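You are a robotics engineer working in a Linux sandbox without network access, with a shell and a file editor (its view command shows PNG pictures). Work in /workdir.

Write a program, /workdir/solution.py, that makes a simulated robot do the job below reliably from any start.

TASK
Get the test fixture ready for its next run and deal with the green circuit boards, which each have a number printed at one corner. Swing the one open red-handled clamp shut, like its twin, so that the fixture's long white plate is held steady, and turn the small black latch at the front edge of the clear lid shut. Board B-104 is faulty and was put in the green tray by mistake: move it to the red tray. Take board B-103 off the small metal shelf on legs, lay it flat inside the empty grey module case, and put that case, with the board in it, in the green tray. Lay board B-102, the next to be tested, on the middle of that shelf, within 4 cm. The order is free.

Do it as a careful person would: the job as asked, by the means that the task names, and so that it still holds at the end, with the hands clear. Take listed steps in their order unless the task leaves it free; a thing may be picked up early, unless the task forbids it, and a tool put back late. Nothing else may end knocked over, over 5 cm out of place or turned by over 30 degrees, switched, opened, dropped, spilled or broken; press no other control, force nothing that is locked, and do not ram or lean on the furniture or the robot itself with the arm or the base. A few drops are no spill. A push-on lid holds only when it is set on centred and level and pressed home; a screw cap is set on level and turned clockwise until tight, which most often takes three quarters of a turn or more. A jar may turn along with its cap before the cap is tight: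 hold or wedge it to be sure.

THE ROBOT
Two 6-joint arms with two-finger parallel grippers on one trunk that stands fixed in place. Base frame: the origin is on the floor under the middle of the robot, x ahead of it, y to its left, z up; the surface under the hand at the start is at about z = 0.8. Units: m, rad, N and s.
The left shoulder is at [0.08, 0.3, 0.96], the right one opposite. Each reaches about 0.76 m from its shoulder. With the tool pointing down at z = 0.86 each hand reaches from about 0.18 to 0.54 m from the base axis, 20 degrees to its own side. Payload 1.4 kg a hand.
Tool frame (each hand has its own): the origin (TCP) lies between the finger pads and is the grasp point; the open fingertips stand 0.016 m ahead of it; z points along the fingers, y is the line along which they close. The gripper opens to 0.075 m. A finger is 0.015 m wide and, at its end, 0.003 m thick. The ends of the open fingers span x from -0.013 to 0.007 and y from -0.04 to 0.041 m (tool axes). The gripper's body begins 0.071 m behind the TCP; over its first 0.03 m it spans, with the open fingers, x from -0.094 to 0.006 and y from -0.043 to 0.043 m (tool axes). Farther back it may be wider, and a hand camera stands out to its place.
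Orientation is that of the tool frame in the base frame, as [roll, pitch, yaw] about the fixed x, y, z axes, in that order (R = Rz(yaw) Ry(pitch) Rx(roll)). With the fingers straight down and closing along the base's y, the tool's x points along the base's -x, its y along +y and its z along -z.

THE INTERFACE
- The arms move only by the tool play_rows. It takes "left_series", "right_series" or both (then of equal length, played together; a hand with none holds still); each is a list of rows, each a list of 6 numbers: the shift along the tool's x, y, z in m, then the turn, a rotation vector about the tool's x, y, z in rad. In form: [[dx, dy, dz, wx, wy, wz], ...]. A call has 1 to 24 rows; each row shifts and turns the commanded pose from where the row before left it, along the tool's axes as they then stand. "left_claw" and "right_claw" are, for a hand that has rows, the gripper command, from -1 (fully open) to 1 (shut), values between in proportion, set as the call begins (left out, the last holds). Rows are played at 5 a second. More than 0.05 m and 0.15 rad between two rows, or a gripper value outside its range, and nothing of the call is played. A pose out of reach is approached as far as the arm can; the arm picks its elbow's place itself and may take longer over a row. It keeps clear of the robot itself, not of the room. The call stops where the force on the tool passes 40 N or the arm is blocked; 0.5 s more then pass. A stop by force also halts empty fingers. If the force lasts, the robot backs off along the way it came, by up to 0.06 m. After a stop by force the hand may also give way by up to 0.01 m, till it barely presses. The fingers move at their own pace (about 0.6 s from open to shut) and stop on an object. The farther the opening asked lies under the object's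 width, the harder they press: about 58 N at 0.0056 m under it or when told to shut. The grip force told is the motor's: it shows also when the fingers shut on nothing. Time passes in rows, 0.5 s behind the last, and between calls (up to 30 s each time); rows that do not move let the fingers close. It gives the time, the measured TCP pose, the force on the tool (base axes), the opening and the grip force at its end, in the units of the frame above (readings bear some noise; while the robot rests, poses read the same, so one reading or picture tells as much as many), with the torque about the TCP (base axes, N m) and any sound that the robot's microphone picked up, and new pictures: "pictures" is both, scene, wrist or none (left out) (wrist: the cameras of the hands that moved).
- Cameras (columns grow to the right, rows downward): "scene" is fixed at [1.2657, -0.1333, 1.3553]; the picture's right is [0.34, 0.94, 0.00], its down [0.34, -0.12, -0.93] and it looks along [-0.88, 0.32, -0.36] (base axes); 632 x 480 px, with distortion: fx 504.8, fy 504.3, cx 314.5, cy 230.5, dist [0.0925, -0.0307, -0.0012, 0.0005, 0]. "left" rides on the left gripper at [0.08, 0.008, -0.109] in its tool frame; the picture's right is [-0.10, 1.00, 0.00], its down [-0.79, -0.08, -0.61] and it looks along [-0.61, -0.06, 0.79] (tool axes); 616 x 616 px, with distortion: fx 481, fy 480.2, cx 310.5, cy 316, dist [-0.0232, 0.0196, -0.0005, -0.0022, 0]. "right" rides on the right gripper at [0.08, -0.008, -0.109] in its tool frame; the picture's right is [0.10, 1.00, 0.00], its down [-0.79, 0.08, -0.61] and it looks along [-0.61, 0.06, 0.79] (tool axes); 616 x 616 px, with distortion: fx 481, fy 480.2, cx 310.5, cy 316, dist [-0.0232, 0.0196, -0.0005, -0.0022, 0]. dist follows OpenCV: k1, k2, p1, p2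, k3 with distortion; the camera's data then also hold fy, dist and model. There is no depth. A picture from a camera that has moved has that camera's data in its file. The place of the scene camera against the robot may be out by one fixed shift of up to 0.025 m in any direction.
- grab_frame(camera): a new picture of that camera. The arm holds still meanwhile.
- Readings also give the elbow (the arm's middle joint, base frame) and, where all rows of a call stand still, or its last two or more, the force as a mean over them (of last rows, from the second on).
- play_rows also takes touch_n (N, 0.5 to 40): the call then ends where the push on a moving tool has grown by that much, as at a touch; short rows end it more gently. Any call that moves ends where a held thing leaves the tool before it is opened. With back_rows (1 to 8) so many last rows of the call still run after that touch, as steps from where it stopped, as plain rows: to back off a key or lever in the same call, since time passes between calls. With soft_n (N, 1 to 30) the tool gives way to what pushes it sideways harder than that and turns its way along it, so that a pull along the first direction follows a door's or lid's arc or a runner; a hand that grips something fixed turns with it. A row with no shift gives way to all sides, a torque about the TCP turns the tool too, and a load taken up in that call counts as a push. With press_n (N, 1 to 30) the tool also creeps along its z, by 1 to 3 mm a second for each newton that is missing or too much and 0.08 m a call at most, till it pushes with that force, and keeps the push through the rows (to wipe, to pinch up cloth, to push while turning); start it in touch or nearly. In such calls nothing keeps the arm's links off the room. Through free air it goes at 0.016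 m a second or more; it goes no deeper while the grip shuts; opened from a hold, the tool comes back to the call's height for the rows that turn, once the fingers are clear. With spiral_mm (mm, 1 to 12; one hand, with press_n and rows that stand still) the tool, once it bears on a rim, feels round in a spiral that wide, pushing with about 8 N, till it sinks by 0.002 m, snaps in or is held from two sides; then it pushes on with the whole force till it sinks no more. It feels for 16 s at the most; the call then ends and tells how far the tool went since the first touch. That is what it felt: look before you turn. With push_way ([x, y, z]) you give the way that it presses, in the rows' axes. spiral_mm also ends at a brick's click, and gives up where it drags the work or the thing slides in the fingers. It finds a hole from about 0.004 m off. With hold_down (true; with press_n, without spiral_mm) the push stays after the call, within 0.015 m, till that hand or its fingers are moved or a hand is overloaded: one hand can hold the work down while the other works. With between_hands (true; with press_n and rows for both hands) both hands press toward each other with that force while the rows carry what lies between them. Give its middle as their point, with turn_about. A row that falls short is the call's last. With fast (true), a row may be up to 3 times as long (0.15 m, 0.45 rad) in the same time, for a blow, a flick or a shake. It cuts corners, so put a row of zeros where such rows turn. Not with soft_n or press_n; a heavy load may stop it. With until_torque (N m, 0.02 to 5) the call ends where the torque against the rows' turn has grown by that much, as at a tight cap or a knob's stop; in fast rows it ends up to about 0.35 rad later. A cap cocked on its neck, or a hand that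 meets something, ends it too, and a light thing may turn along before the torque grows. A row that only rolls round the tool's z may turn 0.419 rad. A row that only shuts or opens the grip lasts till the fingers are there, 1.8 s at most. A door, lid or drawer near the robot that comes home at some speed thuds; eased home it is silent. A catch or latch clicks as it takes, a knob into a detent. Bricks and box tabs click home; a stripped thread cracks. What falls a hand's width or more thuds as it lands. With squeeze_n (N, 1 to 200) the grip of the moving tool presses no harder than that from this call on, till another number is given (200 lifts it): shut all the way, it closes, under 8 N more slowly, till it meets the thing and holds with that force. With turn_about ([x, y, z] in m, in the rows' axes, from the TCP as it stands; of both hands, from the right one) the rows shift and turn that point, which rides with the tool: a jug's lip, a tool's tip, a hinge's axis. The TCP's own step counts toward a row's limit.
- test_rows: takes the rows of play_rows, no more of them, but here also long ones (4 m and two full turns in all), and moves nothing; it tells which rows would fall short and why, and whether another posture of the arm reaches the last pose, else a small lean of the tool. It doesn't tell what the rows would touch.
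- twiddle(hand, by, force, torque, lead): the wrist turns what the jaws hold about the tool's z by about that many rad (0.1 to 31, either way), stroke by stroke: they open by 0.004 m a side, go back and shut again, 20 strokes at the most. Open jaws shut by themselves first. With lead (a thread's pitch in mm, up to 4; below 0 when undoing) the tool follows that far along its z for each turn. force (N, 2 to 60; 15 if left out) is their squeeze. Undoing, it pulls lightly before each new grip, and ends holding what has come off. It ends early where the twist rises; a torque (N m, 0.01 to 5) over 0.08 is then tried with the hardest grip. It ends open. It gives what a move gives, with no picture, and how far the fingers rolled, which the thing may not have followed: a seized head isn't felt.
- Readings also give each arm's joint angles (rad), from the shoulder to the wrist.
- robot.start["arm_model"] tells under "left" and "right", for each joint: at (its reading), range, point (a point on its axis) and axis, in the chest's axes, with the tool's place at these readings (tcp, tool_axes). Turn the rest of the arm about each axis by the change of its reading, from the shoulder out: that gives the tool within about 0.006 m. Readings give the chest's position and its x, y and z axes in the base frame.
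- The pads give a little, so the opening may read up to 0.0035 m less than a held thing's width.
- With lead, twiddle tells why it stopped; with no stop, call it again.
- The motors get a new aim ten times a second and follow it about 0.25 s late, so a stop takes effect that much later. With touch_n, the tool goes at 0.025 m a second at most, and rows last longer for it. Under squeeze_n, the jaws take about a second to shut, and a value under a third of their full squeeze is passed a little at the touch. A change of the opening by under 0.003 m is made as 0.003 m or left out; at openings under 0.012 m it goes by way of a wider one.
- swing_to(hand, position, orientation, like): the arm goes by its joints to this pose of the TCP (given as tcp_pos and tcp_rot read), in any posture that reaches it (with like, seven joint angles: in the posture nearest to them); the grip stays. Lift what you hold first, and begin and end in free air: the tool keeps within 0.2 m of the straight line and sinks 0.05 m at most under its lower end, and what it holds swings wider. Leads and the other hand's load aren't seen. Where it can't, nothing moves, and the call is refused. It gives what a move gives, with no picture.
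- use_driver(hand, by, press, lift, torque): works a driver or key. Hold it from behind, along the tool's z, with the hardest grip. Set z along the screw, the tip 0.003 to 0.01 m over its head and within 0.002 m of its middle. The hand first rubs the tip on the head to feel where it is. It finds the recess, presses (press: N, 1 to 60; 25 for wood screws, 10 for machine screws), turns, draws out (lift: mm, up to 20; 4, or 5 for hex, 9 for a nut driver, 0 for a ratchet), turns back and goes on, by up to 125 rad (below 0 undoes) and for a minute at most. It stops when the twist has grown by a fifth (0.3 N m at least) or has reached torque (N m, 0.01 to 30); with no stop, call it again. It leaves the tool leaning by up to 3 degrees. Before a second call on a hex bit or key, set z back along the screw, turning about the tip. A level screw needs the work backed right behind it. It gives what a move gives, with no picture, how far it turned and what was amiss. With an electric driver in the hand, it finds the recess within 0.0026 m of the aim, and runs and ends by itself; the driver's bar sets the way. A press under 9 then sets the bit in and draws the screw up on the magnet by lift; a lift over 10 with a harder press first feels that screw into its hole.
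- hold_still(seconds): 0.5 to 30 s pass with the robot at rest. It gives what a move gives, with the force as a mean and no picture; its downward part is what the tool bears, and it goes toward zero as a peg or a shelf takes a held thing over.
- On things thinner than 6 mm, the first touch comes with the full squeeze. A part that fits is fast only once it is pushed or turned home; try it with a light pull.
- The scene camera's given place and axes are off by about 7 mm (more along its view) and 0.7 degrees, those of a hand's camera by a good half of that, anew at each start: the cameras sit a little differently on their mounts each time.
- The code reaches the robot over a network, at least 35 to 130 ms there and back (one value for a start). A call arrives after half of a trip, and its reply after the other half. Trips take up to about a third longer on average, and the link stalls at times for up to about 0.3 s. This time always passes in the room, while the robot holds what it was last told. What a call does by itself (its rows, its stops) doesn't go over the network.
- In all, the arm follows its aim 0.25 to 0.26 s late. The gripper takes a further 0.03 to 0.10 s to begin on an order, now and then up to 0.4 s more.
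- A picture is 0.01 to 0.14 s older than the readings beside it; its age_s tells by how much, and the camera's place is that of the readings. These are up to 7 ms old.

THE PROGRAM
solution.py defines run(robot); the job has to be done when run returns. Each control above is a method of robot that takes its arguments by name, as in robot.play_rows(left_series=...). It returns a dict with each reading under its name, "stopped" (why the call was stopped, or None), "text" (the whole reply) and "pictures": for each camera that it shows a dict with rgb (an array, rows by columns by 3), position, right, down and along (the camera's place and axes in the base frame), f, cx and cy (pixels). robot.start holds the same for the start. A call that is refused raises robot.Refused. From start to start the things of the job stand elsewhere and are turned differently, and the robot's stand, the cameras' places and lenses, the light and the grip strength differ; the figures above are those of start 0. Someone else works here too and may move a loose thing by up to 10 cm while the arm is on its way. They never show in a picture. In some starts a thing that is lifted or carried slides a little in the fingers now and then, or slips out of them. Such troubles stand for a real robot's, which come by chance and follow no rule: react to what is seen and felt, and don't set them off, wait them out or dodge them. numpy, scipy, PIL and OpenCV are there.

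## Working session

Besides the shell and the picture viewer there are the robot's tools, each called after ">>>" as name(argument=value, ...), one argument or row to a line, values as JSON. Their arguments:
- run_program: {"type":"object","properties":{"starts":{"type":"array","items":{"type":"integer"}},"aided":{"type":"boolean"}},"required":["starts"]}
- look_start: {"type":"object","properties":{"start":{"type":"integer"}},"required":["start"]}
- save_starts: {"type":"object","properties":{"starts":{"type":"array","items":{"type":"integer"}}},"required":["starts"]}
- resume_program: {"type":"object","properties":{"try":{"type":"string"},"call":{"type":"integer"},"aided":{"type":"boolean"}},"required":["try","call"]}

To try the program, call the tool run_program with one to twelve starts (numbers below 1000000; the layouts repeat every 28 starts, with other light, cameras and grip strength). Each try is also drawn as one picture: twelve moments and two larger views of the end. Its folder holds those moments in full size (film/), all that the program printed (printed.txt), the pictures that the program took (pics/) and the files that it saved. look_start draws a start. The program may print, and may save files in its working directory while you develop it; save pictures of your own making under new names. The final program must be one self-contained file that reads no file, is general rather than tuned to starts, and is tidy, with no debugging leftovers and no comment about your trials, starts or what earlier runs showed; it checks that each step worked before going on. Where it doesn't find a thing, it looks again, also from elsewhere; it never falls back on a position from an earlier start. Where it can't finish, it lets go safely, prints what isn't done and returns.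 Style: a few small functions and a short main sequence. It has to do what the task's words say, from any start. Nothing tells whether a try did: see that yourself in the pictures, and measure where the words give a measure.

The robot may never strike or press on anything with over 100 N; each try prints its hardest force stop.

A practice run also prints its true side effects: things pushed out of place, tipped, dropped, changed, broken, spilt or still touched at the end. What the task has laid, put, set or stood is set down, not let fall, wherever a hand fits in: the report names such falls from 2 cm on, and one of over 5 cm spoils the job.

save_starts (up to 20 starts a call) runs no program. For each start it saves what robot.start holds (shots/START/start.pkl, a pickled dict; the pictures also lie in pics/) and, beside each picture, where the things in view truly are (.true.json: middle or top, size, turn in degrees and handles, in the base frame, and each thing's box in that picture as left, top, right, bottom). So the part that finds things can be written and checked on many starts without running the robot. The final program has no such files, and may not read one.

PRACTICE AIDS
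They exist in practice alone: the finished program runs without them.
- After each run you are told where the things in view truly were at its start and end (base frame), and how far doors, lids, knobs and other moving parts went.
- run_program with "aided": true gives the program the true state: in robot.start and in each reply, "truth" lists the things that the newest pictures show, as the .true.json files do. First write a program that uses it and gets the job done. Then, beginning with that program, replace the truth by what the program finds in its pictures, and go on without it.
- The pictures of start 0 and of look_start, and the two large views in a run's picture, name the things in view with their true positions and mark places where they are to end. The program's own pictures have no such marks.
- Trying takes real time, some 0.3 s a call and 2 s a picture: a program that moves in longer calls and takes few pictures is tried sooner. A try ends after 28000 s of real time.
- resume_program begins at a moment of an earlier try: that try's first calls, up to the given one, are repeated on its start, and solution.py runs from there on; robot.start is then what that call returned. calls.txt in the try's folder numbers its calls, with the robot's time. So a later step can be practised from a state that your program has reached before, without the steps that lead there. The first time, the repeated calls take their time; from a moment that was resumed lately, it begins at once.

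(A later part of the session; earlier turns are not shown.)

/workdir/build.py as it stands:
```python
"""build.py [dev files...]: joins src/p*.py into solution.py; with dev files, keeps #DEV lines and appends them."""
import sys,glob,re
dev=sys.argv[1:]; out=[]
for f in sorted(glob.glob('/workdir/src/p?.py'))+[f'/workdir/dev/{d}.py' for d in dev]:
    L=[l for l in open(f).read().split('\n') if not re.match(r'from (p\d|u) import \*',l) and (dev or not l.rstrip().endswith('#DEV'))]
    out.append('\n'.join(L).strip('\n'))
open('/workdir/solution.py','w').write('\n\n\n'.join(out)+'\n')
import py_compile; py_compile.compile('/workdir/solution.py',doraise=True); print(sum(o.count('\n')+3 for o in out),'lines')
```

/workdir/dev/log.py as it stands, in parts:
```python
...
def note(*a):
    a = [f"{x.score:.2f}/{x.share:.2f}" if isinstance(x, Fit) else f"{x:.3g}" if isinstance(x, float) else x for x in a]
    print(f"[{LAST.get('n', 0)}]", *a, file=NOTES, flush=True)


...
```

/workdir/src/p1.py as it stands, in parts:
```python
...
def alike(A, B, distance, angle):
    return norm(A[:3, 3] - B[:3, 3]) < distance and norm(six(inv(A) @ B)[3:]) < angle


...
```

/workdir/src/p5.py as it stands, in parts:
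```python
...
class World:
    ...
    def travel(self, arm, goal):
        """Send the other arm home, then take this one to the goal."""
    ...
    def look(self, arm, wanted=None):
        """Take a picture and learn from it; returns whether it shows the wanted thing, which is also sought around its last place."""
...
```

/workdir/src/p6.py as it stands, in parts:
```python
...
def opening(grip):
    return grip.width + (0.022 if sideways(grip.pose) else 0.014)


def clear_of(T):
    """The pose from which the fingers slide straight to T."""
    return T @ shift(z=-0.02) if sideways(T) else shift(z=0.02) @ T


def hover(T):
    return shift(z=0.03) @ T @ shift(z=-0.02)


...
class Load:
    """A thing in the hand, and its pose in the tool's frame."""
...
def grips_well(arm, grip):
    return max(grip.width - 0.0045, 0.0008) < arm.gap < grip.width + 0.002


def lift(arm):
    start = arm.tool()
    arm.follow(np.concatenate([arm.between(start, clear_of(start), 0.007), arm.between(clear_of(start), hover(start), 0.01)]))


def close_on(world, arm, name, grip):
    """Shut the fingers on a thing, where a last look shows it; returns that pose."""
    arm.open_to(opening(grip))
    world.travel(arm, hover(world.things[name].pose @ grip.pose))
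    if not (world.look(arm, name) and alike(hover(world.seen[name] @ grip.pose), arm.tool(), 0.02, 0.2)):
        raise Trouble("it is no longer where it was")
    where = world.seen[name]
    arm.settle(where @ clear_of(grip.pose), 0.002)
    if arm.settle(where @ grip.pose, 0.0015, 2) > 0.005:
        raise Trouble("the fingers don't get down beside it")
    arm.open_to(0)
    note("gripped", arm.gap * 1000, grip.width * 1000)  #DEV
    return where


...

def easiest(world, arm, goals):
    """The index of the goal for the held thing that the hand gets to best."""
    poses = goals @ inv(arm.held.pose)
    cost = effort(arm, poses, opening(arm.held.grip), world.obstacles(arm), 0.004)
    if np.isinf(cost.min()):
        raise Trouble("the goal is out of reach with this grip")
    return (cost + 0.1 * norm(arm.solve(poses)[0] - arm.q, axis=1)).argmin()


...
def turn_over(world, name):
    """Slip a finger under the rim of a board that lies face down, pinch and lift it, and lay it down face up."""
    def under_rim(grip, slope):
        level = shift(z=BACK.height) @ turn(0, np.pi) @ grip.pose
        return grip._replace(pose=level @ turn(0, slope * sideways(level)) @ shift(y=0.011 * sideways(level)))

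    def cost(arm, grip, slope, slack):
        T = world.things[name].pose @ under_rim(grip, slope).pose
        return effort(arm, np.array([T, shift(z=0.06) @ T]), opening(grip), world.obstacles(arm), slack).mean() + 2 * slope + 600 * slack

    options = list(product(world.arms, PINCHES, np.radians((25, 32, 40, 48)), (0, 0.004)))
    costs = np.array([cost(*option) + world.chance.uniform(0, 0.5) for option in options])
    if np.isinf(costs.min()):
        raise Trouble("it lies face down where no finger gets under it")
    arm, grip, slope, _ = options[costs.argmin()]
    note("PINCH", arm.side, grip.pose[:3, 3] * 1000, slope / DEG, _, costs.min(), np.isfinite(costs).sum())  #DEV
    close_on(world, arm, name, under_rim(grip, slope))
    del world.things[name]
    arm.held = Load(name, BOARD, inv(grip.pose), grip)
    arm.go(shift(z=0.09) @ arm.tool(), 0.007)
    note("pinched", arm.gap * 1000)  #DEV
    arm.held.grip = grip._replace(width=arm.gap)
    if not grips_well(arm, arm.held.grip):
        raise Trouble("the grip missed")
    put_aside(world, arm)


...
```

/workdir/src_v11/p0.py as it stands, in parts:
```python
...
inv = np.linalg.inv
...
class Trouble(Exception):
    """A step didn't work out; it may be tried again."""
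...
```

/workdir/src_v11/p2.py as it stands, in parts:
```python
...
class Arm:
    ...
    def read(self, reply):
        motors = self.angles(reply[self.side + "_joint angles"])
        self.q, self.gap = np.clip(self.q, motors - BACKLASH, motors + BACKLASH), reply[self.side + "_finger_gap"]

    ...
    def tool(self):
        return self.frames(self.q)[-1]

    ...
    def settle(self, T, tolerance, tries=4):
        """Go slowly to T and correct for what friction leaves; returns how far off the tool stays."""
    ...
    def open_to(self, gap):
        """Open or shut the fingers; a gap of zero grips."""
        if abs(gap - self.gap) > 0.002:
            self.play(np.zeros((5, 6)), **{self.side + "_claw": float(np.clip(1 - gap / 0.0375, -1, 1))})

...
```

```bash
cd /workdir; cat src/p4.py src/p7.py src/p8.py; cat dev/res6.py; cat dev/pm.py; ls runs/073_start27/pics | head -50
```

```text
from p3 import *

ROOM = [(-500, 2000, -2000, 2000, 0, 800), (-200, 165, -700, 700, 800, 878), (-30, 107, -67, 67, 800, 1700),
        (0, 139, 230, 370, 800, 1020), (0, 139, -370, -230, 800, 1020)]
UNEXPLORED = [(480, 2000, -2000, 2000, 800, 1000), (0, 2000, -2000, 2000, 800, 830)]
STATION = [(-64, 64, -64, 64, -30, 0), *[(x - 8, x + 8, y - 8, y + 8, -161, 0) for x in (-48, 48) for y in (-48, 48)],
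           (85, 400, -640, 218, -161, -81), (100, 300, -414, 108, -161, -31), (82, 120, -259, -149, -81, -11),
           (170, 400, -344, 41, -81, 39), (-88, 33, 129, 211, -161, -137), (-100, 30, 241, 341, -161, -126),
           (-105, -75, 265, 295, -161, -76), (-120, 75, 361, 680, -161, -96), (-105, -55, 395, 445, -161, -71),
           (35, 70, 361, 680, -161, 0), (200, 290, 311, 420, -161, 9), (-50, 150, 680, 850, -161, 200),
           (-345, -205, 535, 850, -161, -135), (-95, 15, -555, -445, -161, -147), (-70, 110, -800, -620, -161, -135)]
LEVER_BOXES = {"clamp": (178, 202, 105, 215, -81, 35), "latch": (62, 94, -304, -256, -81, -15)}
TABLE_EDGE, MARGIN = -0.385, 0.012


def finger_points(gap):
    """Points (x, y, z in mm, and a radius of zero) on the fingers."""
    return [(x, side * (500 * gap + y), z, 0) for side in (-1, 1) for z in (16, 12, 8, 4, 0, -5, -12, -20, -30, -45)
            for x in np.linspace(6, np.interp(z, (-60, -30, 16), (-94, -40, -6)), 3) for y in (0, np.interp(z, (-60, 16), (25, 3)))]


def hand_spheres(arm, gap):
    """Spheres (x, y, z, radius in mm) that cover the fingers, the gripper and its camera."""
    plate = [(x, y * max(500 * gap + 14, 27), -72, 19) for x in np.linspace(-84, -4, 4) for y in np.linspace(-1, 1, 5)]
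    return finger_points(gap) + plate + [(-44, 0, z, 37) for z in (-105, -135, -165)] + [(*1000 * arm.mount[:3, 3], 24), (50, 0, -109, 18), (15, 0, -109, 25)]


def arm_spheres(arm, q, gap):
    """Centres and radii of spheres that cover the arm from the elbow on, at joint readings q."""
    elbow, pitch, wrist, tool = arm.frames(q)
    parts = [(elbow, [(0, 0, z, 48) for z in np.linspace(0, 1000 * arm.length[2], 7)]), (pitch, [(0, 0, 0, 55)]),
             (wrist, [(x, 0, 0, 42) for x in (0, -40, -72)]), (tool, hand_spheres(arm, gap))]
    centres = np.concatenate([apply(frame, np.array(spheres)[:, :3] / 1000) for frame, spheres in parts], -2)
    return centres, np.concatenate([np.array(spheres)[:, 3] / 1000 for _, spheres in parts])


class Obstacles:
    """Groups of boxes, each group in a frame of its own."""

    def __init__(self, groups):
        self.groups = [(inv(frame), np.array(boxes, np.float32).reshape(-1, 3, 2)) for frame, boxes in groups]

    def distance(self, points):
        """From each point to the nearest box; below zero inside one."""
        nearest = np.full(points.shape[:-1], 1, np.float32)
        for frame, boxes in self.groups:
            local = (frame[:3, :3] @ points.reshape(-1, 3).T + frame[:3, 3:]).astype(np.float32)
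            for box in boxes:
                out = np.maximum(box[:, :1] - local, local - box[:, 1:])
                distance = np.sqrt((np.maximum(out, 0) ** 2).sum(0)) + np.minimum(out.max(0), 0)
                nearest = np.minimum(nearest, distance.reshape(nearest.shape))
        return nearest

    def room(self, arm, poses, gap, load=None, sag=0.):
        """How far the arm and its load stay from everything at each tool pose, if all but the fingers sag; -1 out of reach."""
        q, reach = arm.solve(poses)
        room, reached = np.full(reach.shape, -1.), reach > -0.003
        if reached.any():
            centres, radii = arm_spheres(arm, q[reached], gap)
            room[reached] = (self.distance(centres - np.outer(radii > 0, (0, 0, sag))) - radii - 0.6 * sag * (radii > 0)).min(-1)
            if load:
                room[reached] = np.minimum(room[reached], self.distance(apply(poses[reached] @ load.pose, load.shape.ends[:, 0])).min(-1))
        return room


def bearing(arm, point):
    return np.arctan2(point[..., 1] - arm.base[1], point[..., 0] - arm.base[0])


def sideways(T):
    """1 or -1 where one finger is above the other, by which of them that is; else 0."""
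    return np.rint(T[..., 2, 1])


def waypoints(arm, T):
    """Poses drawn back and raised from T; a load stays as level as it is, unless it is being rolled over."""
    radial = bearing(arm, T[:3, 3])
    turns = [T, turn(2, radial - np.arctan2(-T[0, 1], T[1, 1])) @ T] + ([] if arm.held and not sideways(T) else [aim(radial, 0.3), aim(radial, 0.8)])
    return [at(T[:3, 3] + (-back * np.cos(radial), -back * np.sin(radial), up), R)
            for R in turns for back in (-0.06, 0, 0.05, 0.11, 0.2) for up in (0, 0.03, 0.07, 0.13, 0.2)]


def route(arm, goal, obstacles):
    """The legs of a free way to the goal, or None; a load is carried low."""
    def room(poses):
        return obstacles.room(arm, poses, arm.gap, arm.held)

    def free(poses):
        allowed = room(ends) - 0.002 + 0.2 * norm(poses[:, None, :3, 3] - ends[:, :3, 3], axis=2)
        return (room(poses) > np.clip(allowed.min(1), -0.5, MARGIN)).all()

    ends = np.array([arm.tool(), goal])
    nodes = np.array(waypoints(arm, ends[0]) + waypoints(arm, goal))
    nodes = np.concatenate([ends, nodes[room(nodes) > MARGIN]])
    features = np.c_[nodes[:, :3, 3], 0.05 * arm.solve(nodes)[0]]
    height = (nodes[:, 2, 3] - TABLE) * (10 if arm.held else 0)
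    cost, checked = norm(features[:, None] - features, axis=2) * (1 + height[:, None] + height) + 0.05, set()
    for _ in range(600 if room(ends)[1] > -0.01 else 0):
        length, after = dijkstra(cost, indices=1, return_predecessors=True)
        if np.isinf(length[0]):
            break
        stops = [0]
        while stops[-1] != 1:
            stops.append(after[stops[-1]])
        for leg in set(zip(stops, stops[1:])) - checked:
            checked.add(leg)
            if not free(arm.between(*nodes[list(leg)], 0.015)):
                cost[leg] = cost[leg[::-1]] = np.inf
        if np.isfinite(cost[stops[:-1], stops[1:]]).all():
            return nodes[stops[1:]]
from p6 import *

Design = namedtuple("Design", "frame open key spheres contact flare corner surplus lean")
LEVERS = {"clamp": Design(shift(.19, .131, -.061) @ turn(1, -90 * DEG), 58 * DEG, (4, -4, 0, 0),
                          [(55, -10.2, 0, 1), (55, 0.2, 0, 1), (55, -5, -4, 1), (55, -5, 4, 1), (84.3, -5, 0, 8.3)],
                          (73, 3.3, 0), 13, (93, 4), 0.015, 0.055),
          "latch": Design(shift(.0875, -.28, -.021) @ turn(2, np.pi), 90 * DEG, (-0.6, -0.6, -0.6, 1.2),
                          [(x, y, z, 2.2) for x in (-3.6, 20.3) for y in (-.5, .5) for z in (-3.3, 3.3)],
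                          (18, 2.7, -5), 0, (23, 5.5), 0, 0.02)}
CIRCLE = turn(2, np.arange(0, 360, 15) * DEG)[:, :3, 0]
GAP = 0.008


def outline_kernel(points):
    """A filter for the contrast across the hull of points (px from its middle)."""
    mask = cv2.fillConvexPoly(np.zeros((483, 483), np.float32), cv2.convexHull(np.int32(48 * points + 16 * 241)), 1, shift=4)
    mask = cv2.resize(mask, (161, 161), interpolation=cv2.INTER_AREA)
    kernel = mask - cv2.GaussianBlur(mask, (0, 0), 3)
    return 2 * kernel / abs(kernel).sum()


class Lever:
    """A handle that turns about its frame's z axis and is shut at the angle zero."""

    def __init__(self, world, name):
        self.world, self.name, self.design = world, name, LEVERS[name]
        self.angle, self.surplus, self.opening = self.design.open, self.design.surplus, 0
        self.pushed, self.watcher, self.stretched, self.failed = False, None, None, []

    @property
    def frame(self):
        return self.world.station() @ self.design.frame

    def match(self, pic, slack):
        """Score, angle and shift (camera frame) that lay the grip's outline best on the picture."""
        key = np.clip(pic.rgb / pic.white @ self.design.key[:3] + self.design.key[3], 0, 1).astype(np.float32)
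        spheres, found = np.divide(self.design.spheres, 1000), []
        angles, twists = (np.arange(-4 * DEG, self.design.open + 0.1, 2 * DEG), [0]) if self.pushed else ([self.angle], (-0.06, 0, 0.06))
        for angle, twist in product(angles, twists):
            centres = apply(inv(pic.camera()) @ self.frame @ turn(2, angle), spheres[:, :3])
            middle = centres.mean(0)
            window = cv2.getRectSubPix(key, (301, 301), tuple(pic.project(middle)))
            aside = np.moveaxis(np.mgrid[-70:71, -70:71][::-1], 0, -1) / np.diag(pic.K)[:2] * middle[2]
            for depth in np.linspace(-1.5, 1.5, 13) * slack:
                away = middle / norm(middle) * depth
                rim = pic.project(centres + away + CIRCLE[:, None] * spheres[:, 3:]).reshape(-1, 2) - pic.project(middle)
                score = cv2.matchTemplate(window, outline_kernel(rim @ turn(2, twist)[:2, :2]), cv2.TM_CCORR) - 0.015 * ((aside ** 2).sum(2) + depth ** 2) / slack ** 2
                found.append((score.max(), angle, away + (*aside.reshape(-1, 2)[score.argmax()], 0)))
        return max(found, key=lambda f: f[0])

    def measure(self, arm):
        """Take a picture, and correct the lever's angle and the station's place, as this arm finds it."""
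        pic = arm.picture()
        score, angle, offset = self.match(pic, 0.005 if arm is self.watcher else 0.01)
        note("lever", self.name, score, angle / DEG, pic.camera()[:3, :3] @ offset * 1000, lever_truth(self, pic, angle, offset))  #DEV
        if score < 0.25:
            raise Trouble("it is not to be seen")
        self.world.drift = self.world.drift + pic.camera()[:3, :3] @ offset
        self.angle, self.watcher = max(angle, 0), arm

    def pushing(self, arm, stances, angles, gap=0.):
        """For each stance and angle: the tool pose with a fingertip a gap behind the grip, and how flawed (m) the touch is.

        A stance is the tool's azimuth, tilt and roll at the stop, and how much less it tilts for each radian that the lever is open.
        Of open fingers, the one on the side of the other arm pushes.
        """
        (azimuth, tilt, roll, easing), angles = np.moveaxis(stances[..., None], -2, 0), np.array(angles)
        frames, (x, y, z), (end, top) = self.frame @ turn(2, angles), self.design.contact, self.design.corner
        local = at((0, 0, 0), inv(frames) @ aim(azimuth, tilt - easing * angles, roll))
        finger = np.array([point[:3] for point in finger_points(self.opening) if point[1] * arm.base[1] < 0 or not self.opening])
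        points, tip = apply(local, finger), finger[:, 2] == 16
        x = x + self.design.flare * np.sin(angles) - points[..., tip, 0].mean(-1)
        z = z - 1000 * self.surplus - points[..., tip, 2].min(-1)
        lead = np.where((points[..., 0] < end - x[..., None]) & (points[..., 2] < top - z[..., None]) | tip, points[..., 1], np.inf).min(-1)
        level = frames[:, :3, 1] * (1, 1, 0)
        behind = pose(level * (gap / (level ** 2).sum(1))[:, None])
        poses = behind @ frames @ at(np.stack([x, y - lead, z], -1) / 1000, local)
        short = np.clip(0.004 - arm.solve(poses)[1], 0, self.surplus + 0.005)
        return pose(short[..., None] * self.frame[:3, 2]) @ poses, short + (points[..., tip, 1].min(-1) - lead) / 1000

    def behind(self, arm, stance, angle, gap=GAP):
        return self.pushing(arm, stance, [angle], gap)[0][0]


def drawn_back(T):
    return T @ shift(-0.015, 0, -0.07)


def plan_push(lever, arms):
    """The arm and stance that push the lever best, and the angle as far as which they reach."""
    grid = np.array(list(product(np.arange(-42, 43, 6) * DEG, np.arange(30, 103, 6) * DEG, np.arange(-105, 106, 15) * DEG, (0, 0.1, 0.2))))
    angles, world, options = np.linspace(lever.angle, 0, 6), lever.world, []
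    for arm, batch in product(arms, np.array_split(grid, 15)):
        stances = batch + (bearing(arm, lever.frame[:3, 3]), 0, 0, 0)
        poses, flaw = lever.pushing(arm, stances, np.r_[angles[0], angles, 0], np.r_[GAP, 0 * angles, -lever.design.surplus / 2])
        (q, reach), room = arm.solve(poses), world.obstacles(arm, lever.name).room(arm, poses, lever.opening, sag=0.008)
        fine = np.logical_and.accumulate((room > 0.001) & (world.obstacles(arm).room(arm, drawn_back(poses[:, :1]), lever.opening) > MARGIN), 1)
        cost = np.where(fine, 0.08 / (reach.clip(0) + 0.008) + 0.02 / np.minimum(room, 0.02) + 350 * flaw, 35).mean(1)
        cost += 3 * poses[:, -1, :3, 2] @ lever.frame[:3, 2] + 0.2 * norm(q[:, 0] - arm.q, axis=1)
        cost += sum(penalty * (norm(stances - stance, axis=1) < 0.4) for stance, penalty in lever.failed) + 8 * (arm is lever.stretched)
        best = cost.argmin()
        options.append((cost[best], arm, stances[best], angles[fine[best, 1:-1]]))
        plan_push.dbg = [*getattr(plan_push, 'dbg', [])[:len(options) - 1], (arm.side, cost[best], batch[best] / DEG, reach[best, [0, 3, 6, 7]] * 1000, np.maximum(room[best, [0, 3, 6]] * 1000, -99), flaw[best, [0, 3, 6, 7]] * 1000)]  #DEV
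    [note("push option", *min((d for d in plan_push.dbg if d[0] == a.side), key=lambda d: d[1])) for a in arms]  #DEV
    _, arm, stance, reached = min(options, key=lambda option: option[0])
    if len(reached) < 2:
        raise Trouble("it is out of reach")
    return arm, stance, reached[-1]


def push(arm, lever, stance, end):
    """Lead the fingertip along the lever's arc, as far as the angle end."""
    for T in lever.pushing(arm, stance, np.linspace(lever.angle, end, 2 + int((lever.angle - end) / 0.15)))[0]:
        arm.go(T, 0.006)
        note("stroke", (T - arm.tool())[:3, 3] @ lever.frame[:3, :3] * 1000, arm.clicks)  #DEV
        if (arm.tool() - T)[:3, 3] @ lever.frame[:3, 1] > 0.016:
            lever.failed.append((stance, 2))
            raise Trouble("something holds the hand back")


def press_home(arm, lever, stance, clicks):
    """Lean on the lever at its stop, farther while it resists only lightly; returns whether that stop is felt."""
    lean = lag = gap = 0
    for step in 0.004, 0.004, 0.003, 0.003, *[0] * 8:
        gap = max(gap - (step or 0.002 * (0.002 < lag < 0.008)), -0.024)
        T, enough = lever.behind(arm, stance, 0, gap), lever.design.lean * (0.2 if arm.clicks > clicks else 1)
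        arm.go(T, 0.006)
        lag = max((arm.tool() - T)[:3, 3] @ lever.frame[:3, 1], 0)
        lean += lag
        note("lean", (T - arm.tool())[:3, 3] @ lever.frame[:3, :3] * 1000, lean * 1000, LAST['reply'][arm.side + '_wrist_force'] @ lever.frame[:3, :3], arm.clicks - clicks)  #DEV
        if lean > enough:
            return True
    return False


def aim_deeper(arm, lever, stance):
    """For the next stroke; at the edge of reach, open the fingers, whose tips then get farther, and try the other arm or least bend."""
    if arm.solve(lever.behind(arm, stance, 0, 0))[1] < 0.005:
        lever.opening, lever.stretched, arm.least_bend = 0.075, arm, sum(LEAST_BENDS) - arm.least_bend
        note("REACH", arm.least_bend)  #DEV
    lever.failed.append((stance, 0.5))
    lever.surplus = min(1.4 * lever.surplus, 0.03)


def stroke(world, arm, lever):
    """Come up behind the lever, push it and draw back; returns the signs that it is home: a firm stop, and a click."""
    arm.open_to(lever.opening)
    world.travel(arm, drawn_back(lever.behind(arm, plan_push(lever, [arm])[1], lever.angle)))
    lever.measure(arm)
    _, stance, end = plan_push(lever, [arm])
    world.travel(arm, drawn_back(lever.behind(arm, stance, lever.angle)))
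    clicks, lever.pushed = arm.clicks, True
    try:
        arm.settle(lever.behind(arm, stance, lever.angle), 0.002)
        push(arm, lever, stance, end)
        clear = lever.behind(arm, stance, end)
        firm = not end and press_home(arm, lever, stance, clicks)
        arm.settle(clear, 0.004, 6)
    finally:
        arm.go(drawn_back(arm.tool()), 0.012)
    if not firm:
        aim_deeper(arm, lever, stance)
    return firm + (arm.clicks > clicks)


def shut(world, name):
    """Push a lever until it is heard or felt, and also seen, to be at its stop."""
    lever, signs, done = Lever(world, name), 0, False
    for attempt in range(12):
        try:
            arm = plan_push(lever, world.arms)[0]
            if arm is not lever.watcher:
                world.calibrate_on_shelf(arm)
                grip = apply(lever.frame @ turn(2, lever.angle), np.divide(lever.design.contact, 1000))
                world.travel(arm, best_view(arm, grip, 0.25, world.obstacles(arm), 0.5 * (attempt % 3 - 1) * (attempt > 0))[1])
                lever.measure(arm)
            signs += stroke(world, arm, lever)
            lever.measure(arm)
            signs *= lever.angle < 7 * DEG
            done = signs + (lever.angle < 3 * DEG) >= (3 if attempt < 3 else 2)
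        except Trouble as trouble:
            print(f"{name}: {trouble}")
            lever.watcher = None
        if done:
            break
    world.drift = np.zeros(3)
    for arm in world.arms:
        arm.least_bend = LEAST_BENDS[0]
    return done
from p7 import *


def get_bearings(world):
    for shifted in (0, 9, -9, 4):
        try:
            world.survey(shifted)
            note({n: t.pose[:3, 3] * 1000 for n, t in world.things.items()})  #DEV
            return True
        except Trouble as trouble:
            print(trouble)
    return False


def sort_boards(world):
    """See to B-104, B-103 and the case; what is seen to be in its place stays untouched."""
    world.seen = {}
    rejected, filled = bring(world, "B-104", "red tray", TRAY_FLOOR @ YAWS, 0.03), fill_case(world)
    return {"B-104 in the red tray": rejected, "B-103 in the case": filled, "the case in the green tray": rejected and filled and stow_case(world)}


def run(robot):
    world = World(robot)
    if not get_bearings(world):
        return print("Not done: the whole job.")
    ready_case(world)
    sort_boards(world)
    done = {f"the {name} shut": shut(world, name) for name in LEVERS}
    done.update(sort_boards(world))
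    done["B-102 on the shelf"] = done["B-103 in the case"] and bring(world, "B-102", "shelf", YAWS, 0.02)
    with suppress(Trouble):
        world.travel(world.busy[0], home(world.busy[0]))
    print("All done." if all(done.values()) else "Not done: " + ", ".join(step for step in done if not done[step]) + ".")
import pickle
CASES = {'053_start25': 31, '053_start27': 28, '053_start3': 31}
def restored(robot):
    here = np.array(robot.hold_still(seconds=0.5)['right_joint angles'])
    for RUN, IDX in CASES.items():
        D = pickle.load(open(f'/workdir/runs/{RUN}/log.pkl', 'rb')); L = D['log'][:IDX + 1]
        if norm(np.subtract(L[-1]['data']['position'], robot.start['pictures'][L[-1]['side']]['position'])) < .002 if L[-1]['side'] in robot.start['pictures'] else False: break
    else: raise SystemExit('no such case')
    class F: start = D['start']
    world = World(F); spy = Spy(robot)
    for arm in world.arms:
        l = [k for k in L if k['side'] == arm.side and 'errors' in k][-1]
        arm.robot, arm.errors, arm.mount = spy, l['errors'], l['mount']
    world.things = {n: Thing(SHAPES[s], T) for n, (s, T) in [k for k in L if 'things' in k][-1]['things'].items()}
    r = spy.hold_still(seconds=0.5)
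    for arm in world.arms: arm.read(r)
    world.busy = [a for a in world.arms if a.side == L[-1]['side']]
    return world, D
def run(robot):
    world, D = restored(robot); world.chance = np.random.default_rng(SEED)
    try: print(fill_case(world))
    except KeyboardInterrupt: print('GAVE UP')
    finally: pickle.dump(dict(log=LOG, trace=TRACE, start=D['start']), open('log.pkl', 'wb'))
_find = World.find
def find(world, name):
    if LAST.get("n", 0) > 260: raise KeyboardInterrupt
    _find(world, name)
World.find = find
SEED = 0
"""pm.py rundir n... : montage of a run's own pictures"""
import sys,glob,cv2,numpy as np
ims=[]
for n in sys.argv[2:]:
    f=[f for f in glob.glob(f'/workdir/runs/{sys.argv[1]}/pics/{int(n):03d}_*.png')][0]
    im=cv2.resize(cv2.imread(f)[:460],(411,307),interpolation=cv2.INTER_AREA); cv2.putText(im,f.split('/')[-1],(4,14),0,.45,(0,255,255),1); ims.append(im)
while len(ims)%3 and len(ims)>3: ims.append(0*ims[0])
cv2.imwrite('/workdir/v/a.png',np.vstack([np.hstack(ims[i:i+3]) for i in range(0,len(ims),3)]))
090_left.json
090_left.png
094_left.json
094_left.png
097_left.json
097_left.png
099_left.json
099_left.png
101_left.json
101_left.png
104_left.json
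104_left.png
106_left.json
106_left.png
108_left.json
108_left.png
111_left.json
111_left.png
113_left.json
113_left.png
115_left.json
115_left.png
118_left.json
118_left.png
120_left.json
120_left.png
122_left.json
122_left.png
125_left.json
125_left.png
127_left.json
127_left.png
129_left.json
129_left.png
131_left.json
131_left.png
134_left.json
134_left.png
136_left.json
136_left.png
139_left.json
139_left.png
142_left.json
142_left.png
144_left.json
144_left.png
146_left.json
146_left.png
148_left.json
148_left.png
```

```bash
cd /workdir; ls runs/073_start27/pics/*.png | xargs -n1 basename | tr '\n' ' '; echo; sed -n 75,175p runs/073_start27/calls.txt | cut -c1-90 | grep -n grab | head -40
```

```text
090_left.png 094_left.png 097_left.png 099_left.png 101_left.png 104_left.png 106_left.png 108_left.png 111_left.png 113_left.png 115_left.png 118_left.png 120_left.png 122_left.png 125_left.png 127_left.png 129_left.png 131_left.png 134_left.png 136_left.png 139_left.png 142_left.png 144_left.png 146_left.png 148_left.png 150_left.png 152_left.png 155_left.png 157_left.png 159_left.png 162_right.png 165_right.png 167_right.png 169_right.png 171_right.png 173_right.png 175_right.png 177_right.png 180_right.png 182_right.png 185_right.png 188_right.png 191_right.png 196_left.png 206_left.png 211_right.png 213_right.png 215_right.png 218_right.png 221_right.png 223_right.png 226_right.png 228_right.png 230_right.png 232_right.png 234_right.png 243_right.png 245_right.png 248_right.png 250_right.png 252_right.png 254_right.png 256_right.png 258_right.png 263_left.png 265_left.png 267_left.png 269_left.png 271_left.png 274_left.png 276_left.png 288_left.png 290_left.png 292_left.png 299_left.png 301_left.png 305_right.png 308_right.png 314_right.png 316_right.png 319_right.png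 321_right.png 328_right.png 330_right.png 332_right.png 338_left.png 344_left.png 346_left.png 348_left.png 350_left.png 352_left.png 360_left.png 
3:77 148.3 s grab_frame
5:79 152.5 s grab_frame
7:81 155.6 s grab_frame
9:83 158.7 s grab_frame
11:85 161.8 s grab_frame
13:87 164.8 s grab_frame
15:89 169.2 s grab_frame
17:91 172.6 s grab_frame
19:93 175.5 s grab_frame
21:95 178.7 s grab_frame
23:97 182.5 s grab_frame
25:99 186.6 s grab_frame
27:101 190.2 s grab_frame
29:103 193.3 s grab_frame
31:105 196.5 s grab_frame
33:107 199.5 s grab_frame
35:109 202.4 s grab_frame
37:111 205.2 s grab_frame
39:113 209.1 s grab_frame
42:116 214.6 s grab_frame
44:118 216.9 s grab_frame
46:120 219.1 s grab_frame
48:122 220.8 s grab_frame
50:124 222.8 s grab_frame
52:126 224.8 s grab_frame
54:128 226.4 s grab_frame
56:130 228.7 s grab_frame
58:132 230.9 s grab_frame
60:134 233.3 s grab_frame
63:137 238.5 s grab_frame
65:139 240.8 s grab_frame
67:141 243.0 s grab_frame
69:143 244.5 s grab_frame
71:145 246.5 s grab_frame
73:147 248.6 s grab_frame
75:149 250.2 s grab_frame
77:151 252.4 s grab_frame
79:153 254.7 s grab_frame
81:155 257.1 s grab_frame
83:157 268.2 s grab_frame
```

```bash
cd /workdir; python3 dev/pm.py 073_start27 188 191 196 211 218 223 288 292 301
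```

```text
(no output)
```

View /workdir/v/a.png

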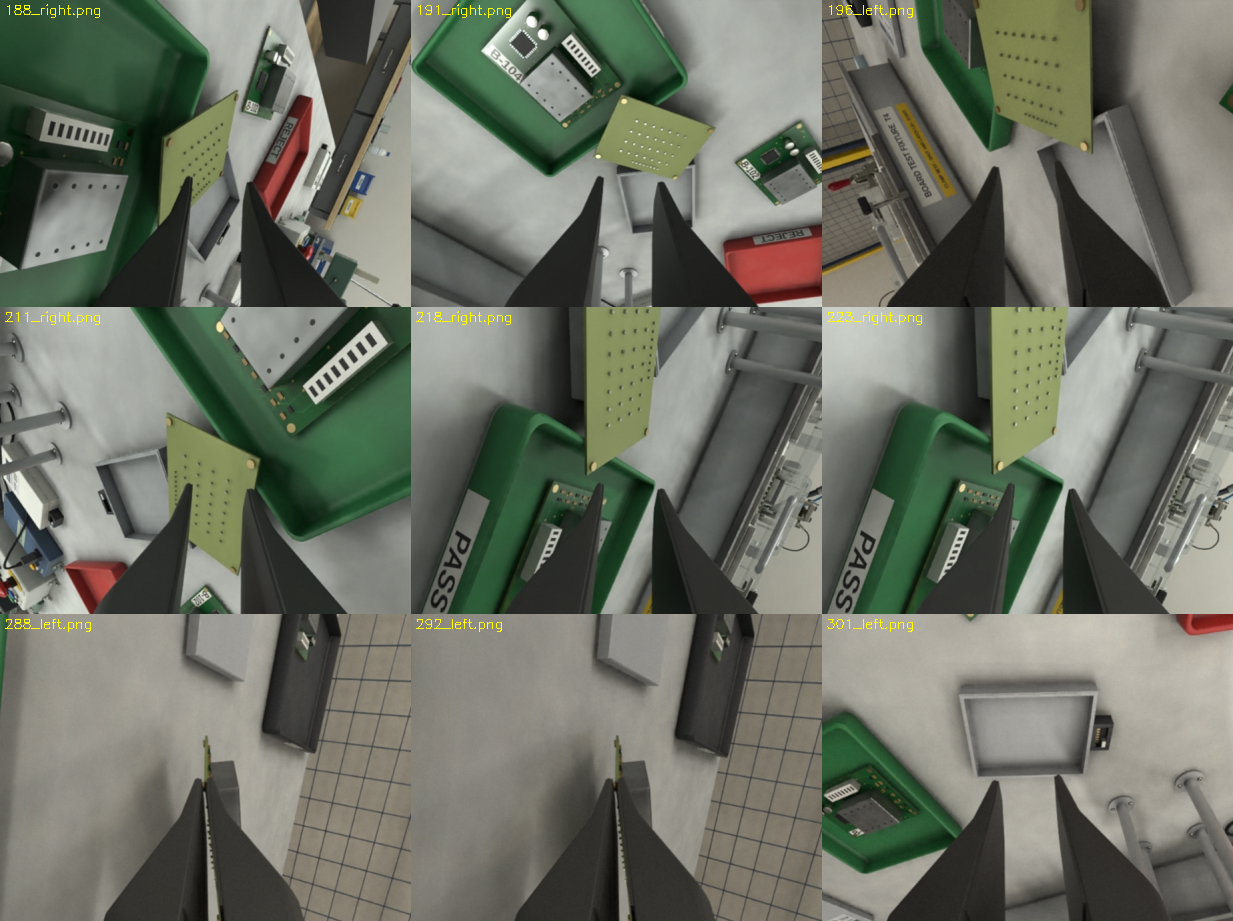

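```bash
cd /workdir; cp -r src src_v12a; cat > dev/e_v12b.py <<'EOF'
import re
p='/workdir/src/p6.py'; s=open(p).read()
a=s.index('def close_on('); b=s.index('def easiest(')
s=s[:a]+'''def approach(world, arm, name, grip):
    arm.open_to(opening(grip))
    world.travel(arm, hover(world.things[name].pose @ grip.pose))


def close_on(arm, where, grip):
    """Shut the fingers on a thing that lies at the pose where."""
    arm.settle(where @ clear_of(grip.pose), 0.002)
    if arm.settle(where @ grip.pose, 0.0015, 2) > 0.005:
        raise Trouble("the fingers don't get down beside it")
    arm.open_to(0)
    note("gripped", arm.gap * 1000, grip.width * 1000)  #DEV


def pick(world, arm, name, grip):
    approach(world, arm, name, grip)
    if not (world.look(arm, name) and alike(hover(world.seen[name] @ grip.pose), arm.tool(), 0.02, 0.2)):
        raise Trouble("it is no longer where it was")
    close_on(arm, world.seen[name], grip)
    if not grips_well(arm, grip):
        arm.open_to(opening(grip))
        raise Trouble("the grip missed")
    arm.held = Load(name, world.things.pop(name).shape, inv(arm.tool()) @ world.seen[name], grip)
    lift(arm)
    world.look(arm)


'''+s[b:]
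old='''    close_on(world, arm, name, under_rim(grip, slope))
'''
new='''    approach(world, arm, name, under_rim(grip, slope))
    world.look(arm)
    close_on(arm, world.seen.get(name, world.things[name].pose), under_rim(grip, slope))
'''
assert old in s; s=s.replace(old,new)
open(p,'w').write(s)
EOF
python3 dev/e_v12b.py; python3 build.py log res6
```

```text
1594 lines
```

>>> resume_program(
  try="053_start27",
  call=73,
  aided=true,
)

```text
start 27: the program ran to its end; ended at 453 s after 204 calls; force stops 0; side effects: none; picture: runs/075_start27/film.png
truly, at the start (base frame, m): console-side clamp lever middle [0.78, 0.391, 0.932], turned to 58.0 degrees (shut 0.0, open 58.0); lid latch middle [0.677, -0.066, 0.936], turned to 90.0 degrees (shut 0.0, open 90.0); circuit board middle [0.4, -0.03, 0.813], turned 90.0 degrees; red tray top [0.351, 0.382, 0.803], turned 159.0 degrees; circuit board middle [0.601, 0.237, 0.97], turned -67.0 degrees; grey module case middle [0.418, 0.154, 0.807], turned -28.0 degrees; green tray top [0.4, -0.03, 0.803], turned 90.0 degrees; circuit board middle [0.28, 0.198, 0.809], turned 98.0 degrees; pick-off shelf top [0.59, 0.226, 0.961], turned 90.0 degrees; reject tray middle [0.351, 0.382, 0.811], turned 159.0 degrees; grey case cover middle [0.55, -0.285, 0.806], turned 94.0 degrees; electronics module middle [0.562, 0.385, 0.81], turned 93.0 degrees; module cover middle [0.57, 0.385, 0.818], turned 93.0 degrees; programming plug middle [0.5, 0.495, 0.847], turned 90.0 degrees; programming lead middle [0.622, 0.423, 0.813]; flash button middle [0.502, 0.548, 0.835], slid to -0.0 (shut 0.0, open 0.004)
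truly, at the end (base frame, m): console-side clamp lever middle [0.78, 0.391, 0.932], turned to 58.0 degrees (shut 0.0, open 58.0); lid latch middle [0.677, -0.066, 0.936], turned to 90.0 degrees (shut 0.0, open 90.0); circuit board middle [0.4, -0.032, 0.813], turned 91.0 degrees; red tray top [0.351, 0.382, 0.803], turned 159.0 degrees; circuit board middle [0.411, 0.152, 0.811], turned 64.0 degrees; grey module case middle [0.417, 0.16, 0.807], turned -26.0 degrees; green tray top [0.4, -0.033, 0.803], turned 91.0 degrees; circuit board middle [0.28, 0.198, 0.809], turned 98.0 degrees; pick-off shelf top [0.59, 0.226, 0.961], turned 90.0 degrees; pass tray middle [0.4, -0.033, 0.811], turned 91.0 degrees; reject tray middle [0.351, 0.382, 0.811], turned 159.0 degrees; electronics module middle [0.562, 0.385, 0.81], turned 93.0 degrees; module cover middle [0.57, 0.385, 0.818], turned 93.0 degrees; programming lead middle [0.622, 0.423, 0.813]; programming plug middle [0.5, 0.495, 0.847], turned 90.0 degrees; white nest plate middle [0.792, 0.062, 0.9], turned 90.0 degrees
truly, parts that move: console-side clamp lever turns from 0 (shut) to 58 (open) degrees: 58 at the start, 58 to 58 on the way, 58 at the end; lid latch turns from 0 (shut) to 90 (open) degrees: 90 at the start, 90 to 90 on the way, 90 at the end; flash button slides from 0 (shut) to 4 (open) mm: -0 at the start, -0 to -0 on the way, -0 at the end; console-side clamp arm turns from 0 (shut) to 90 (open) degrees: 88 at the start, 88 to 88 on the way, 88 at the end; emergency stop button slides from 0 (shut) to 8 (open) mm: 0 at the start, 0 to 0 on the way, 0 at the end; sprung pressure fingers slides from 0 (shut) to 3 (open) mm: 1.4 at the start, 1.4 to 1.4 on the way, 1.4 at the end; acrylic fixture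 lid turns from 0 (shut) to 72 (open) degrees: -0 at the start, -0 to -0 on the way, -0 at the end
True
```

```bash
cd /workdir; ls runs | tail -5; grep -v "^left_\|^right_" runs/075_start27/notes.txt | sed -n 20,75p | cut -c1-200
```

```text
070_start3
071_start3
072_start25
073_start27
075_start27
[83] MOVED B-103 [-0.1 -0.2  0.4]
[83] look#39 r B-103 | case 0.57/0.57[-10.6   2.9  -0. ]0.2 | B-102 0.68/0.54[-10.5   3.5  -0. ]-0.1 | B-103 0.79/0.50[-9.9  2.6 -1.9]-0.4 tilt175
[83] PINCH right [-52. -31.   1.] 32 0 2.31 44
[86] look#40 r None | B-102 0.65/0.51[-14.4   2.9  -0.1]-0.0
[87] settle [1.3 1.7 1.9] [-0.5 -0.5 -0.2]
[88] settle [1.  1.  0.7] [ 0.2  0.  -0.1]
[89] settle [ 0.6  1.5 -0.8] [0.4 0.1 0.2]
[90] settle [-0.3  0.4 -0.7] [-0.2  0.  -0. ]
[91] gripped 3 2
[92] pinched 2.6
[95] look#41 r None | HELD tilt 28.3 [-13.4   0.1   0.9]-3.4 tilt29
[96] lower 0.025 [-0.8  0.3 24. ] [0.2 0.2 0.4]
[97] look#42 r None | HELD tilt 27.8 [-14.   -0.3   1.4]-3.3 tilt28
[98] lower 0.02 [-1.2 -0.8 18.9] [ 0.2  0.1 -0.2]
[99] look#43 r None | HELD tilt 27.8 [-14.3  -0.2   1. ]-3.0 tilt28
[100] lower 0.016 [-1.1 -1.4 15.6] [ 0.2  0.3 -0.5]
[101] lower 0.012 [ 0.9 -0.5 13.1] [ 0.1  0.  -0.1]
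[102] lower 0.006 [1.9 1.4 5.7] [-0.1 -0.3  0.1]
[103] lower -0.001 [-0.8 -0.2  1. ] [-0.  -0.3  0.1]
[106] MOVED B-103 [  2.7  -1.6 -22.4]
[106] look#44 r B-103 | B-103 0.66/0.42[-9.1 -2.9  0.7]1.4
[108] look#45 r case | case 0.56/0.64[-10.7   3.5   0.2]0.5 | B-102 0.79/0.33[-11.2   4.5  -0.6]0.1
[110] look#46 r B-103 | B-103 0.66/0.59[-11.4  -0.2  -0.5]0.6
[110] PLAN B-103 right 0.0458 10 True [0.6 3.3 inf]
[113] look#47 r B-103 | B-103 0.76/0.50[-10.6  -0.1  -0.1]0.4
[114] settle [-1.1  3.5  0.4] [-0.4 -0.  -0.3]
[115] settle [-0.5  2.3 -1.8] [-0.3 -0.2 -0.5]
[116] settle [-1.7  0.7 -1.3] [ 0.1  0.4 -0. ]
[117] settle [1.7 0.6 1.3] [ 0.2 -0.1 -0.1]
[118] settle [ 0.9 -2.4  1.6] [-0.  -0.1  0.3]
[119] settle [ 0.4 -1.8  0.6] [ 0.1 -0.1  0.3]
[120] gripped 45.2 45.8
[122] held 0.69/0.37 [0.9 0.2 0.1]
[122] look#48 r None | HELD tilt 1.2 [-9.9 -0.5  1.3]1.0 tilt1
[124] held 0.68/0.36 [-0.2  0.2  0.4]
[124] look#49 r None | HELD tilt 0.4 [-11.    3.6   1.6]0.3 tilt1
[125] lower 0.025 [-0.5 -2.  25.6] [-0.1  0.3  0.2]
[126] held 0.66/0.37 [ 0.3 -0.1 -0.3]
[126] look#50 r None | HELD tilt 0.5 [-12.3   3.6   1.8]0.9
[127] lower 0.02 [-0.8 -1.3 18.3] [-0.4  0.4  0. ]
[128] held 0.70/0.37 [ 0.1 -0.1 -0.1]
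[128] look#51 r None | HELD tilt 0.6 [-10.8   2.5   1.4]1.0
[129] lower 0.016 [ 0.2  1.5 15.5] [ 0.2 -0.4 -0.1]
[130] lower 0.012 [ 0.4  1.7 13.2] [ 0.2 -0.4 -0.1]
[131] lower 0.006 [-0.4  0.7  6.4] [ 0.  -0.2 -0.1]
[132] lower -0.001 [-0.5 -0.1  1.3] [ 0.  -0.1 -0. ]
[135] look#52 r B-103 | B-102 0.67/0.42[-11.4   4.4   0.1]0.2 | B-103 0.75/0.50[-11.4   2.    1.3]-0.2
[137] look#53 r case | case 0.53/0.67[-8.4  2.8 -0. ]0.4
[139] look#54 r B-103 | case 0.55/0.40[-8.7  3.  -0.4]0.1 | B-103 0.69/0.61[-10.5   1.3   1.1]-0.5
[139] PLAN B-103 left 0.0458 20 False [0.8 0.7 0.7]
[144] look#55 l B-103 | B-103 0.73/0.53[-10.3   0.4   1.4]0.6
[145] settle [ 2.7 -3.1  4.4] [-0.7 -0.5  0.2]
[146] settle [ 0.2 -2.   0.3] [-0.3 -0.   0.3]
[147] settle [-0.8  0.3 -0.4] [-0.1  0.3  0. ]
[148] settle [1.2 0.7 2.3] [ 0.1  0.  -0.3]
[149] settle [-0.1  0.5  1.2] [ 0.1 -0.1 -0.3]
```

>>> resume_program(
  try="053_start3",
  call=81,
  aided=true,
)

```text
start 3: the program ran to its end; ended at 382 s after 100 calls; force stops 0; side effects: none; picture: runs/076_start3/film.png
truly, at the start (base frame, m): console-side clamp lever middle [0.78, -0.009, 0.932], turned to 58.0 degrees (shut 0.0, open 58.0); lid latch middle [0.677, -0.466, 0.936], turned to 90.0 degrees (shut 0.0, open 90.0); circuit board middle [0.4, -0.43, 0.813], turned 90.0 degrees; circuit board middle [0.621, -0.197, 0.97], turned 179.0 degrees; grey module case middle [0.425, -0.211, 0.807], turned -28.0 degrees; green tray top [0.4, -0.43, 0.803], turned 90.0 degrees; circuit board middle [0.265, -0.228, 0.809], turned -57.0 degrees; pick-off shelf top [0.59, -0.174, 0.961], turned 90.0 degrees; reset button middle [0.505, 0.325, 0.867], slid to -0.0 (shut 0.0, open 0.004); start button middle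 [0.505, 0.365, 0.867], slid to -0.0 (shut 0.0, open 0.004); emergency stop button middle [0.51, 0.235, 0.886], slid to 0.0 (shut 0.0, open 0.008); module cover middle [0.32, 0.4, 0.818], turned 90.0 degrees; pass tray middle [0.4, -0.43, 0.811], turned 90.0 degrees; electronics module middle [0.312, 0.4, 0.81], turned 90.0 degrees; tester mode dial middle [0.575, 0.3, 0.869], turned to 0.0 degrees (shut 0.0, open 60.0); flash button middle [0.502, 0.148, 0.835], slid to -0.0 (shut 0.0, open 0.004)
truly, at the end (base frame, m): console-side clamp lever middle [0.78, -0.009, 0.932], turned to 58.0 degrees (shut 0.0, open 58.0); lid latch middle [0.677, -0.466, 0.936], turned to 90.0 degrees (shut 0.0, open 90.0); circuit board middle [0.4, -0.43, 0.813], turned 90.0 degrees; red tray top [0.369, -0.005, 0.803], turned -91.0 degrees; circuit board middle [0.423, -0.22, 0.811], turned -120.0 degrees; grey module case middle [0.427, -0.213, 0.807], turned -30.0 degrees; green tray top [0.4, -0.43, 0.803], turned 90.0 degrees; circuit board middle [0.265, -0.228, 0.809], turned -57.0 degrees; pick-off shelf top [0.59, -0.174, 0.961], turned 90.0 degrees; pass tray middle [0.4, -0.43, 0.811], turned 90.0 degrees; reject tray middle [0.369, -0.005, 0.811], turned -91.0 degrees; module cover middle [0.32, 0.4, 0.818], turned 90.0 degrees; electronics module middle [0.312, 0.4, 0.81], turned 90.0 degrees; module cover middle [0.32, 0.55, 0.818], turned 90.0 degrees; module cover middle [0.571, -0.008, 0.818], turned 88.0 degrees; electronics module middle [0.563, -0.008, 0.81], turned 88.0 degrees
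truly, parts that move: console-side clamp lever turns from 0 (shut) to 58 (open) degrees: 58 at the start, 58 to 58 on the way, 58 at the end; lid latch turns from 0 (shut) to 90 (open) degrees: 90 at the start, 90 to 90 on the way, 90 at the end; reset button slides from 0 (shut) to 4 (open) mm: -0 at the start, -0 to -0 on the way, -0 at the end; start button slides from 0 (shut) to 4 (open) mm: -0 at the start, -0 to -0 on the way, -0 at the end; emergency stop button slides from 0 (shut) to 8 (open) mm: 0 at the start, 0 to 0 on the way, 0 at the end; tester mode dial turns from 0 (shut) to 60 (open) degrees: 0 at the start, 0 to 0 on the way, 0 at the end; flash button slides from 0 (shut) to 4 (open) mm: -0 at the start, -0 to -0 on the way, -0 at the end; tester power switch turns from 0 (shut) to 60 (open) degrees: 60 at the start, 60 to 60 on the way, 60 at the end
B-103: it is no longer where it was
True
```

>>> resume_program(
  try="053_start25",
  call=81,
  aided=true,
)

```text
start 25: the program ran to its end; ended at 356 s after 99 calls; force stops 0; side effects: none; picture: runs/077_start25/film.png
truly, at the start (base frame, m): console-side clamp lever middle [0.78, 0.191, 0.932], turned to 58.0 degrees (shut 0.0, open 58.0); lid latch middle [0.677, -0.266, 0.936], turned to 90.0 degrees (shut 0.0, open 90.0); circuit board middle [0.4, -0.23, 0.813], turned 90.0 degrees; red tray top [0.342, 0.192, 0.803], turned -84.0 degrees; circuit board middle [0.61, 0.033, 0.97], turned -79.0 degrees; grey module case middle [0.399, -0.035, 0.807], turned 4.0 degrees; green tray top [0.4, -0.23, 0.803], turned 90.0 degrees; circuit board middle [0.255, -0.041, 0.809], turned 131.0 degrees; pick-off shelf top [0.59, 0.026, 0.961], turned 90.0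 degrees; pass tray middle [0.4, -0.23, 0.811], turned 90.0 degrees; programming plug middle [0.5, 0.295, 0.847], turned 90.0 degrees; flash button middle [0.502, 0.348, 0.835], slid to -0.0 (shut 0.0, open 0.004); reject tray middle [0.342, 0.192, 0.811], turned -84.0 degrees; emergency stop button middle [0.51, 0.435, 0.886], slid to 0.0 (shut 0.0, open 0.008); electronics module middle [0.562, 0.185, 0.81], turned 93.0 degrees; module cover middle [0.57, 0.185, 0.818], turned 93.0 degrees
truly, at the end (base frame, m): console-side clamp lever middle [0.78, 0.191, 0.932], turned to 58.0 degrees (shut 0.0, open 58.0); lid latch middle [0.677, -0.266, 0.936], turned to 90.0 degrees (shut 0.0, open 90.0); circuit board middle [0.401, -0.229, 0.813], turned 90.0 degrees; red tray top [0.342, 0.192, 0.803], turned -84.0 degrees; circuit board middle [0.386, -0.038, 0.811], turned 93.0 degrees; grey module case middle [0.384, -0.028, 0.807], turned 3.0 degrees; green tray top [0.401, -0.229, 0.803], turned 90.0 degrees; circuit board middle [0.255, -0.041, 0.809], turned 131.0 degrees; pick-off shelf top [0.59, 0.026, 0.961], turned 90.0 degrees; pass tray middle [0.401, -0.229, 0.811], turned 90.0 degrees; reject tray middle [0.342, 0.192, 0.811], turned -84.0 degrees; electronics module middle [0.562, 0.185, 0.81], turned 93.0 degrees; module cover middle [0.57, 0.185, 0.818], turned 93.0 degrees; module cover middle [0.32, 0.6, 0.818], turned 90.0 degrees; electronics module middle [0.312, 0.6, 0.81], turned 90.0 degrees; emergency stop button middle [0.51, 0.435, 0.886], slid to 0.0 (shut 0.0, open 0.008)
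truly, parts that move: console-side clamp lever turns from 0 (shut) to 58 (open) degrees: 58 at the start, 58 to 58 on the way, 58 at the end; lid latch turns from 0 (shut) to 90 (open) degrees: 90 at the start, 90 to 90 on the way, 90 at the end; flash button slides from 0 (shut) to 4 (open) mm: -0 at the start, -0 to -0 on the way, -0 at the end; emergency stop button slides from 0 (shut) to 8 (open) mm: 0 at the start, 0 to 0 on the way, 0 at the end; reset button slides from 0 (shut) to 4 (open) mm: -0 at the start, -0 to -0 on the way, -0 at the end; sprung pressure fingers slides from 0 (shut) to 3 (open) mm: 1.4 at the start, 1.4 to 1.4 on the way, 1.4 at the end; acrylic fixture lid turns from 0 (shut) to 72 (open) degrees: -0 at the start, -0 to -0 on the way, -0 at the end; console-side clamp arm turns from 0 (shut) to 90 (open) degrees: 88 at the start, 88 to 88 on the way, 88 at the end
B-103: the fingers don't get down beside it
True
```

```bash
cd /workdir; rm -rf src_v12a; cp -r src src_v12; python3 build.py; grep -nE 'dbg|note\(|trace\(|report\(|DEV|LAST|truth|pickle|open\(' solution.py; cp solution.py solution_v12.py.bak; python3 -m pyflakes solution.py 2>/dev/null | head; diff <(cat solution_v11.py.bak) solution.py | grep -c '^[<>]'
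```

```text
1424 lines
106
```

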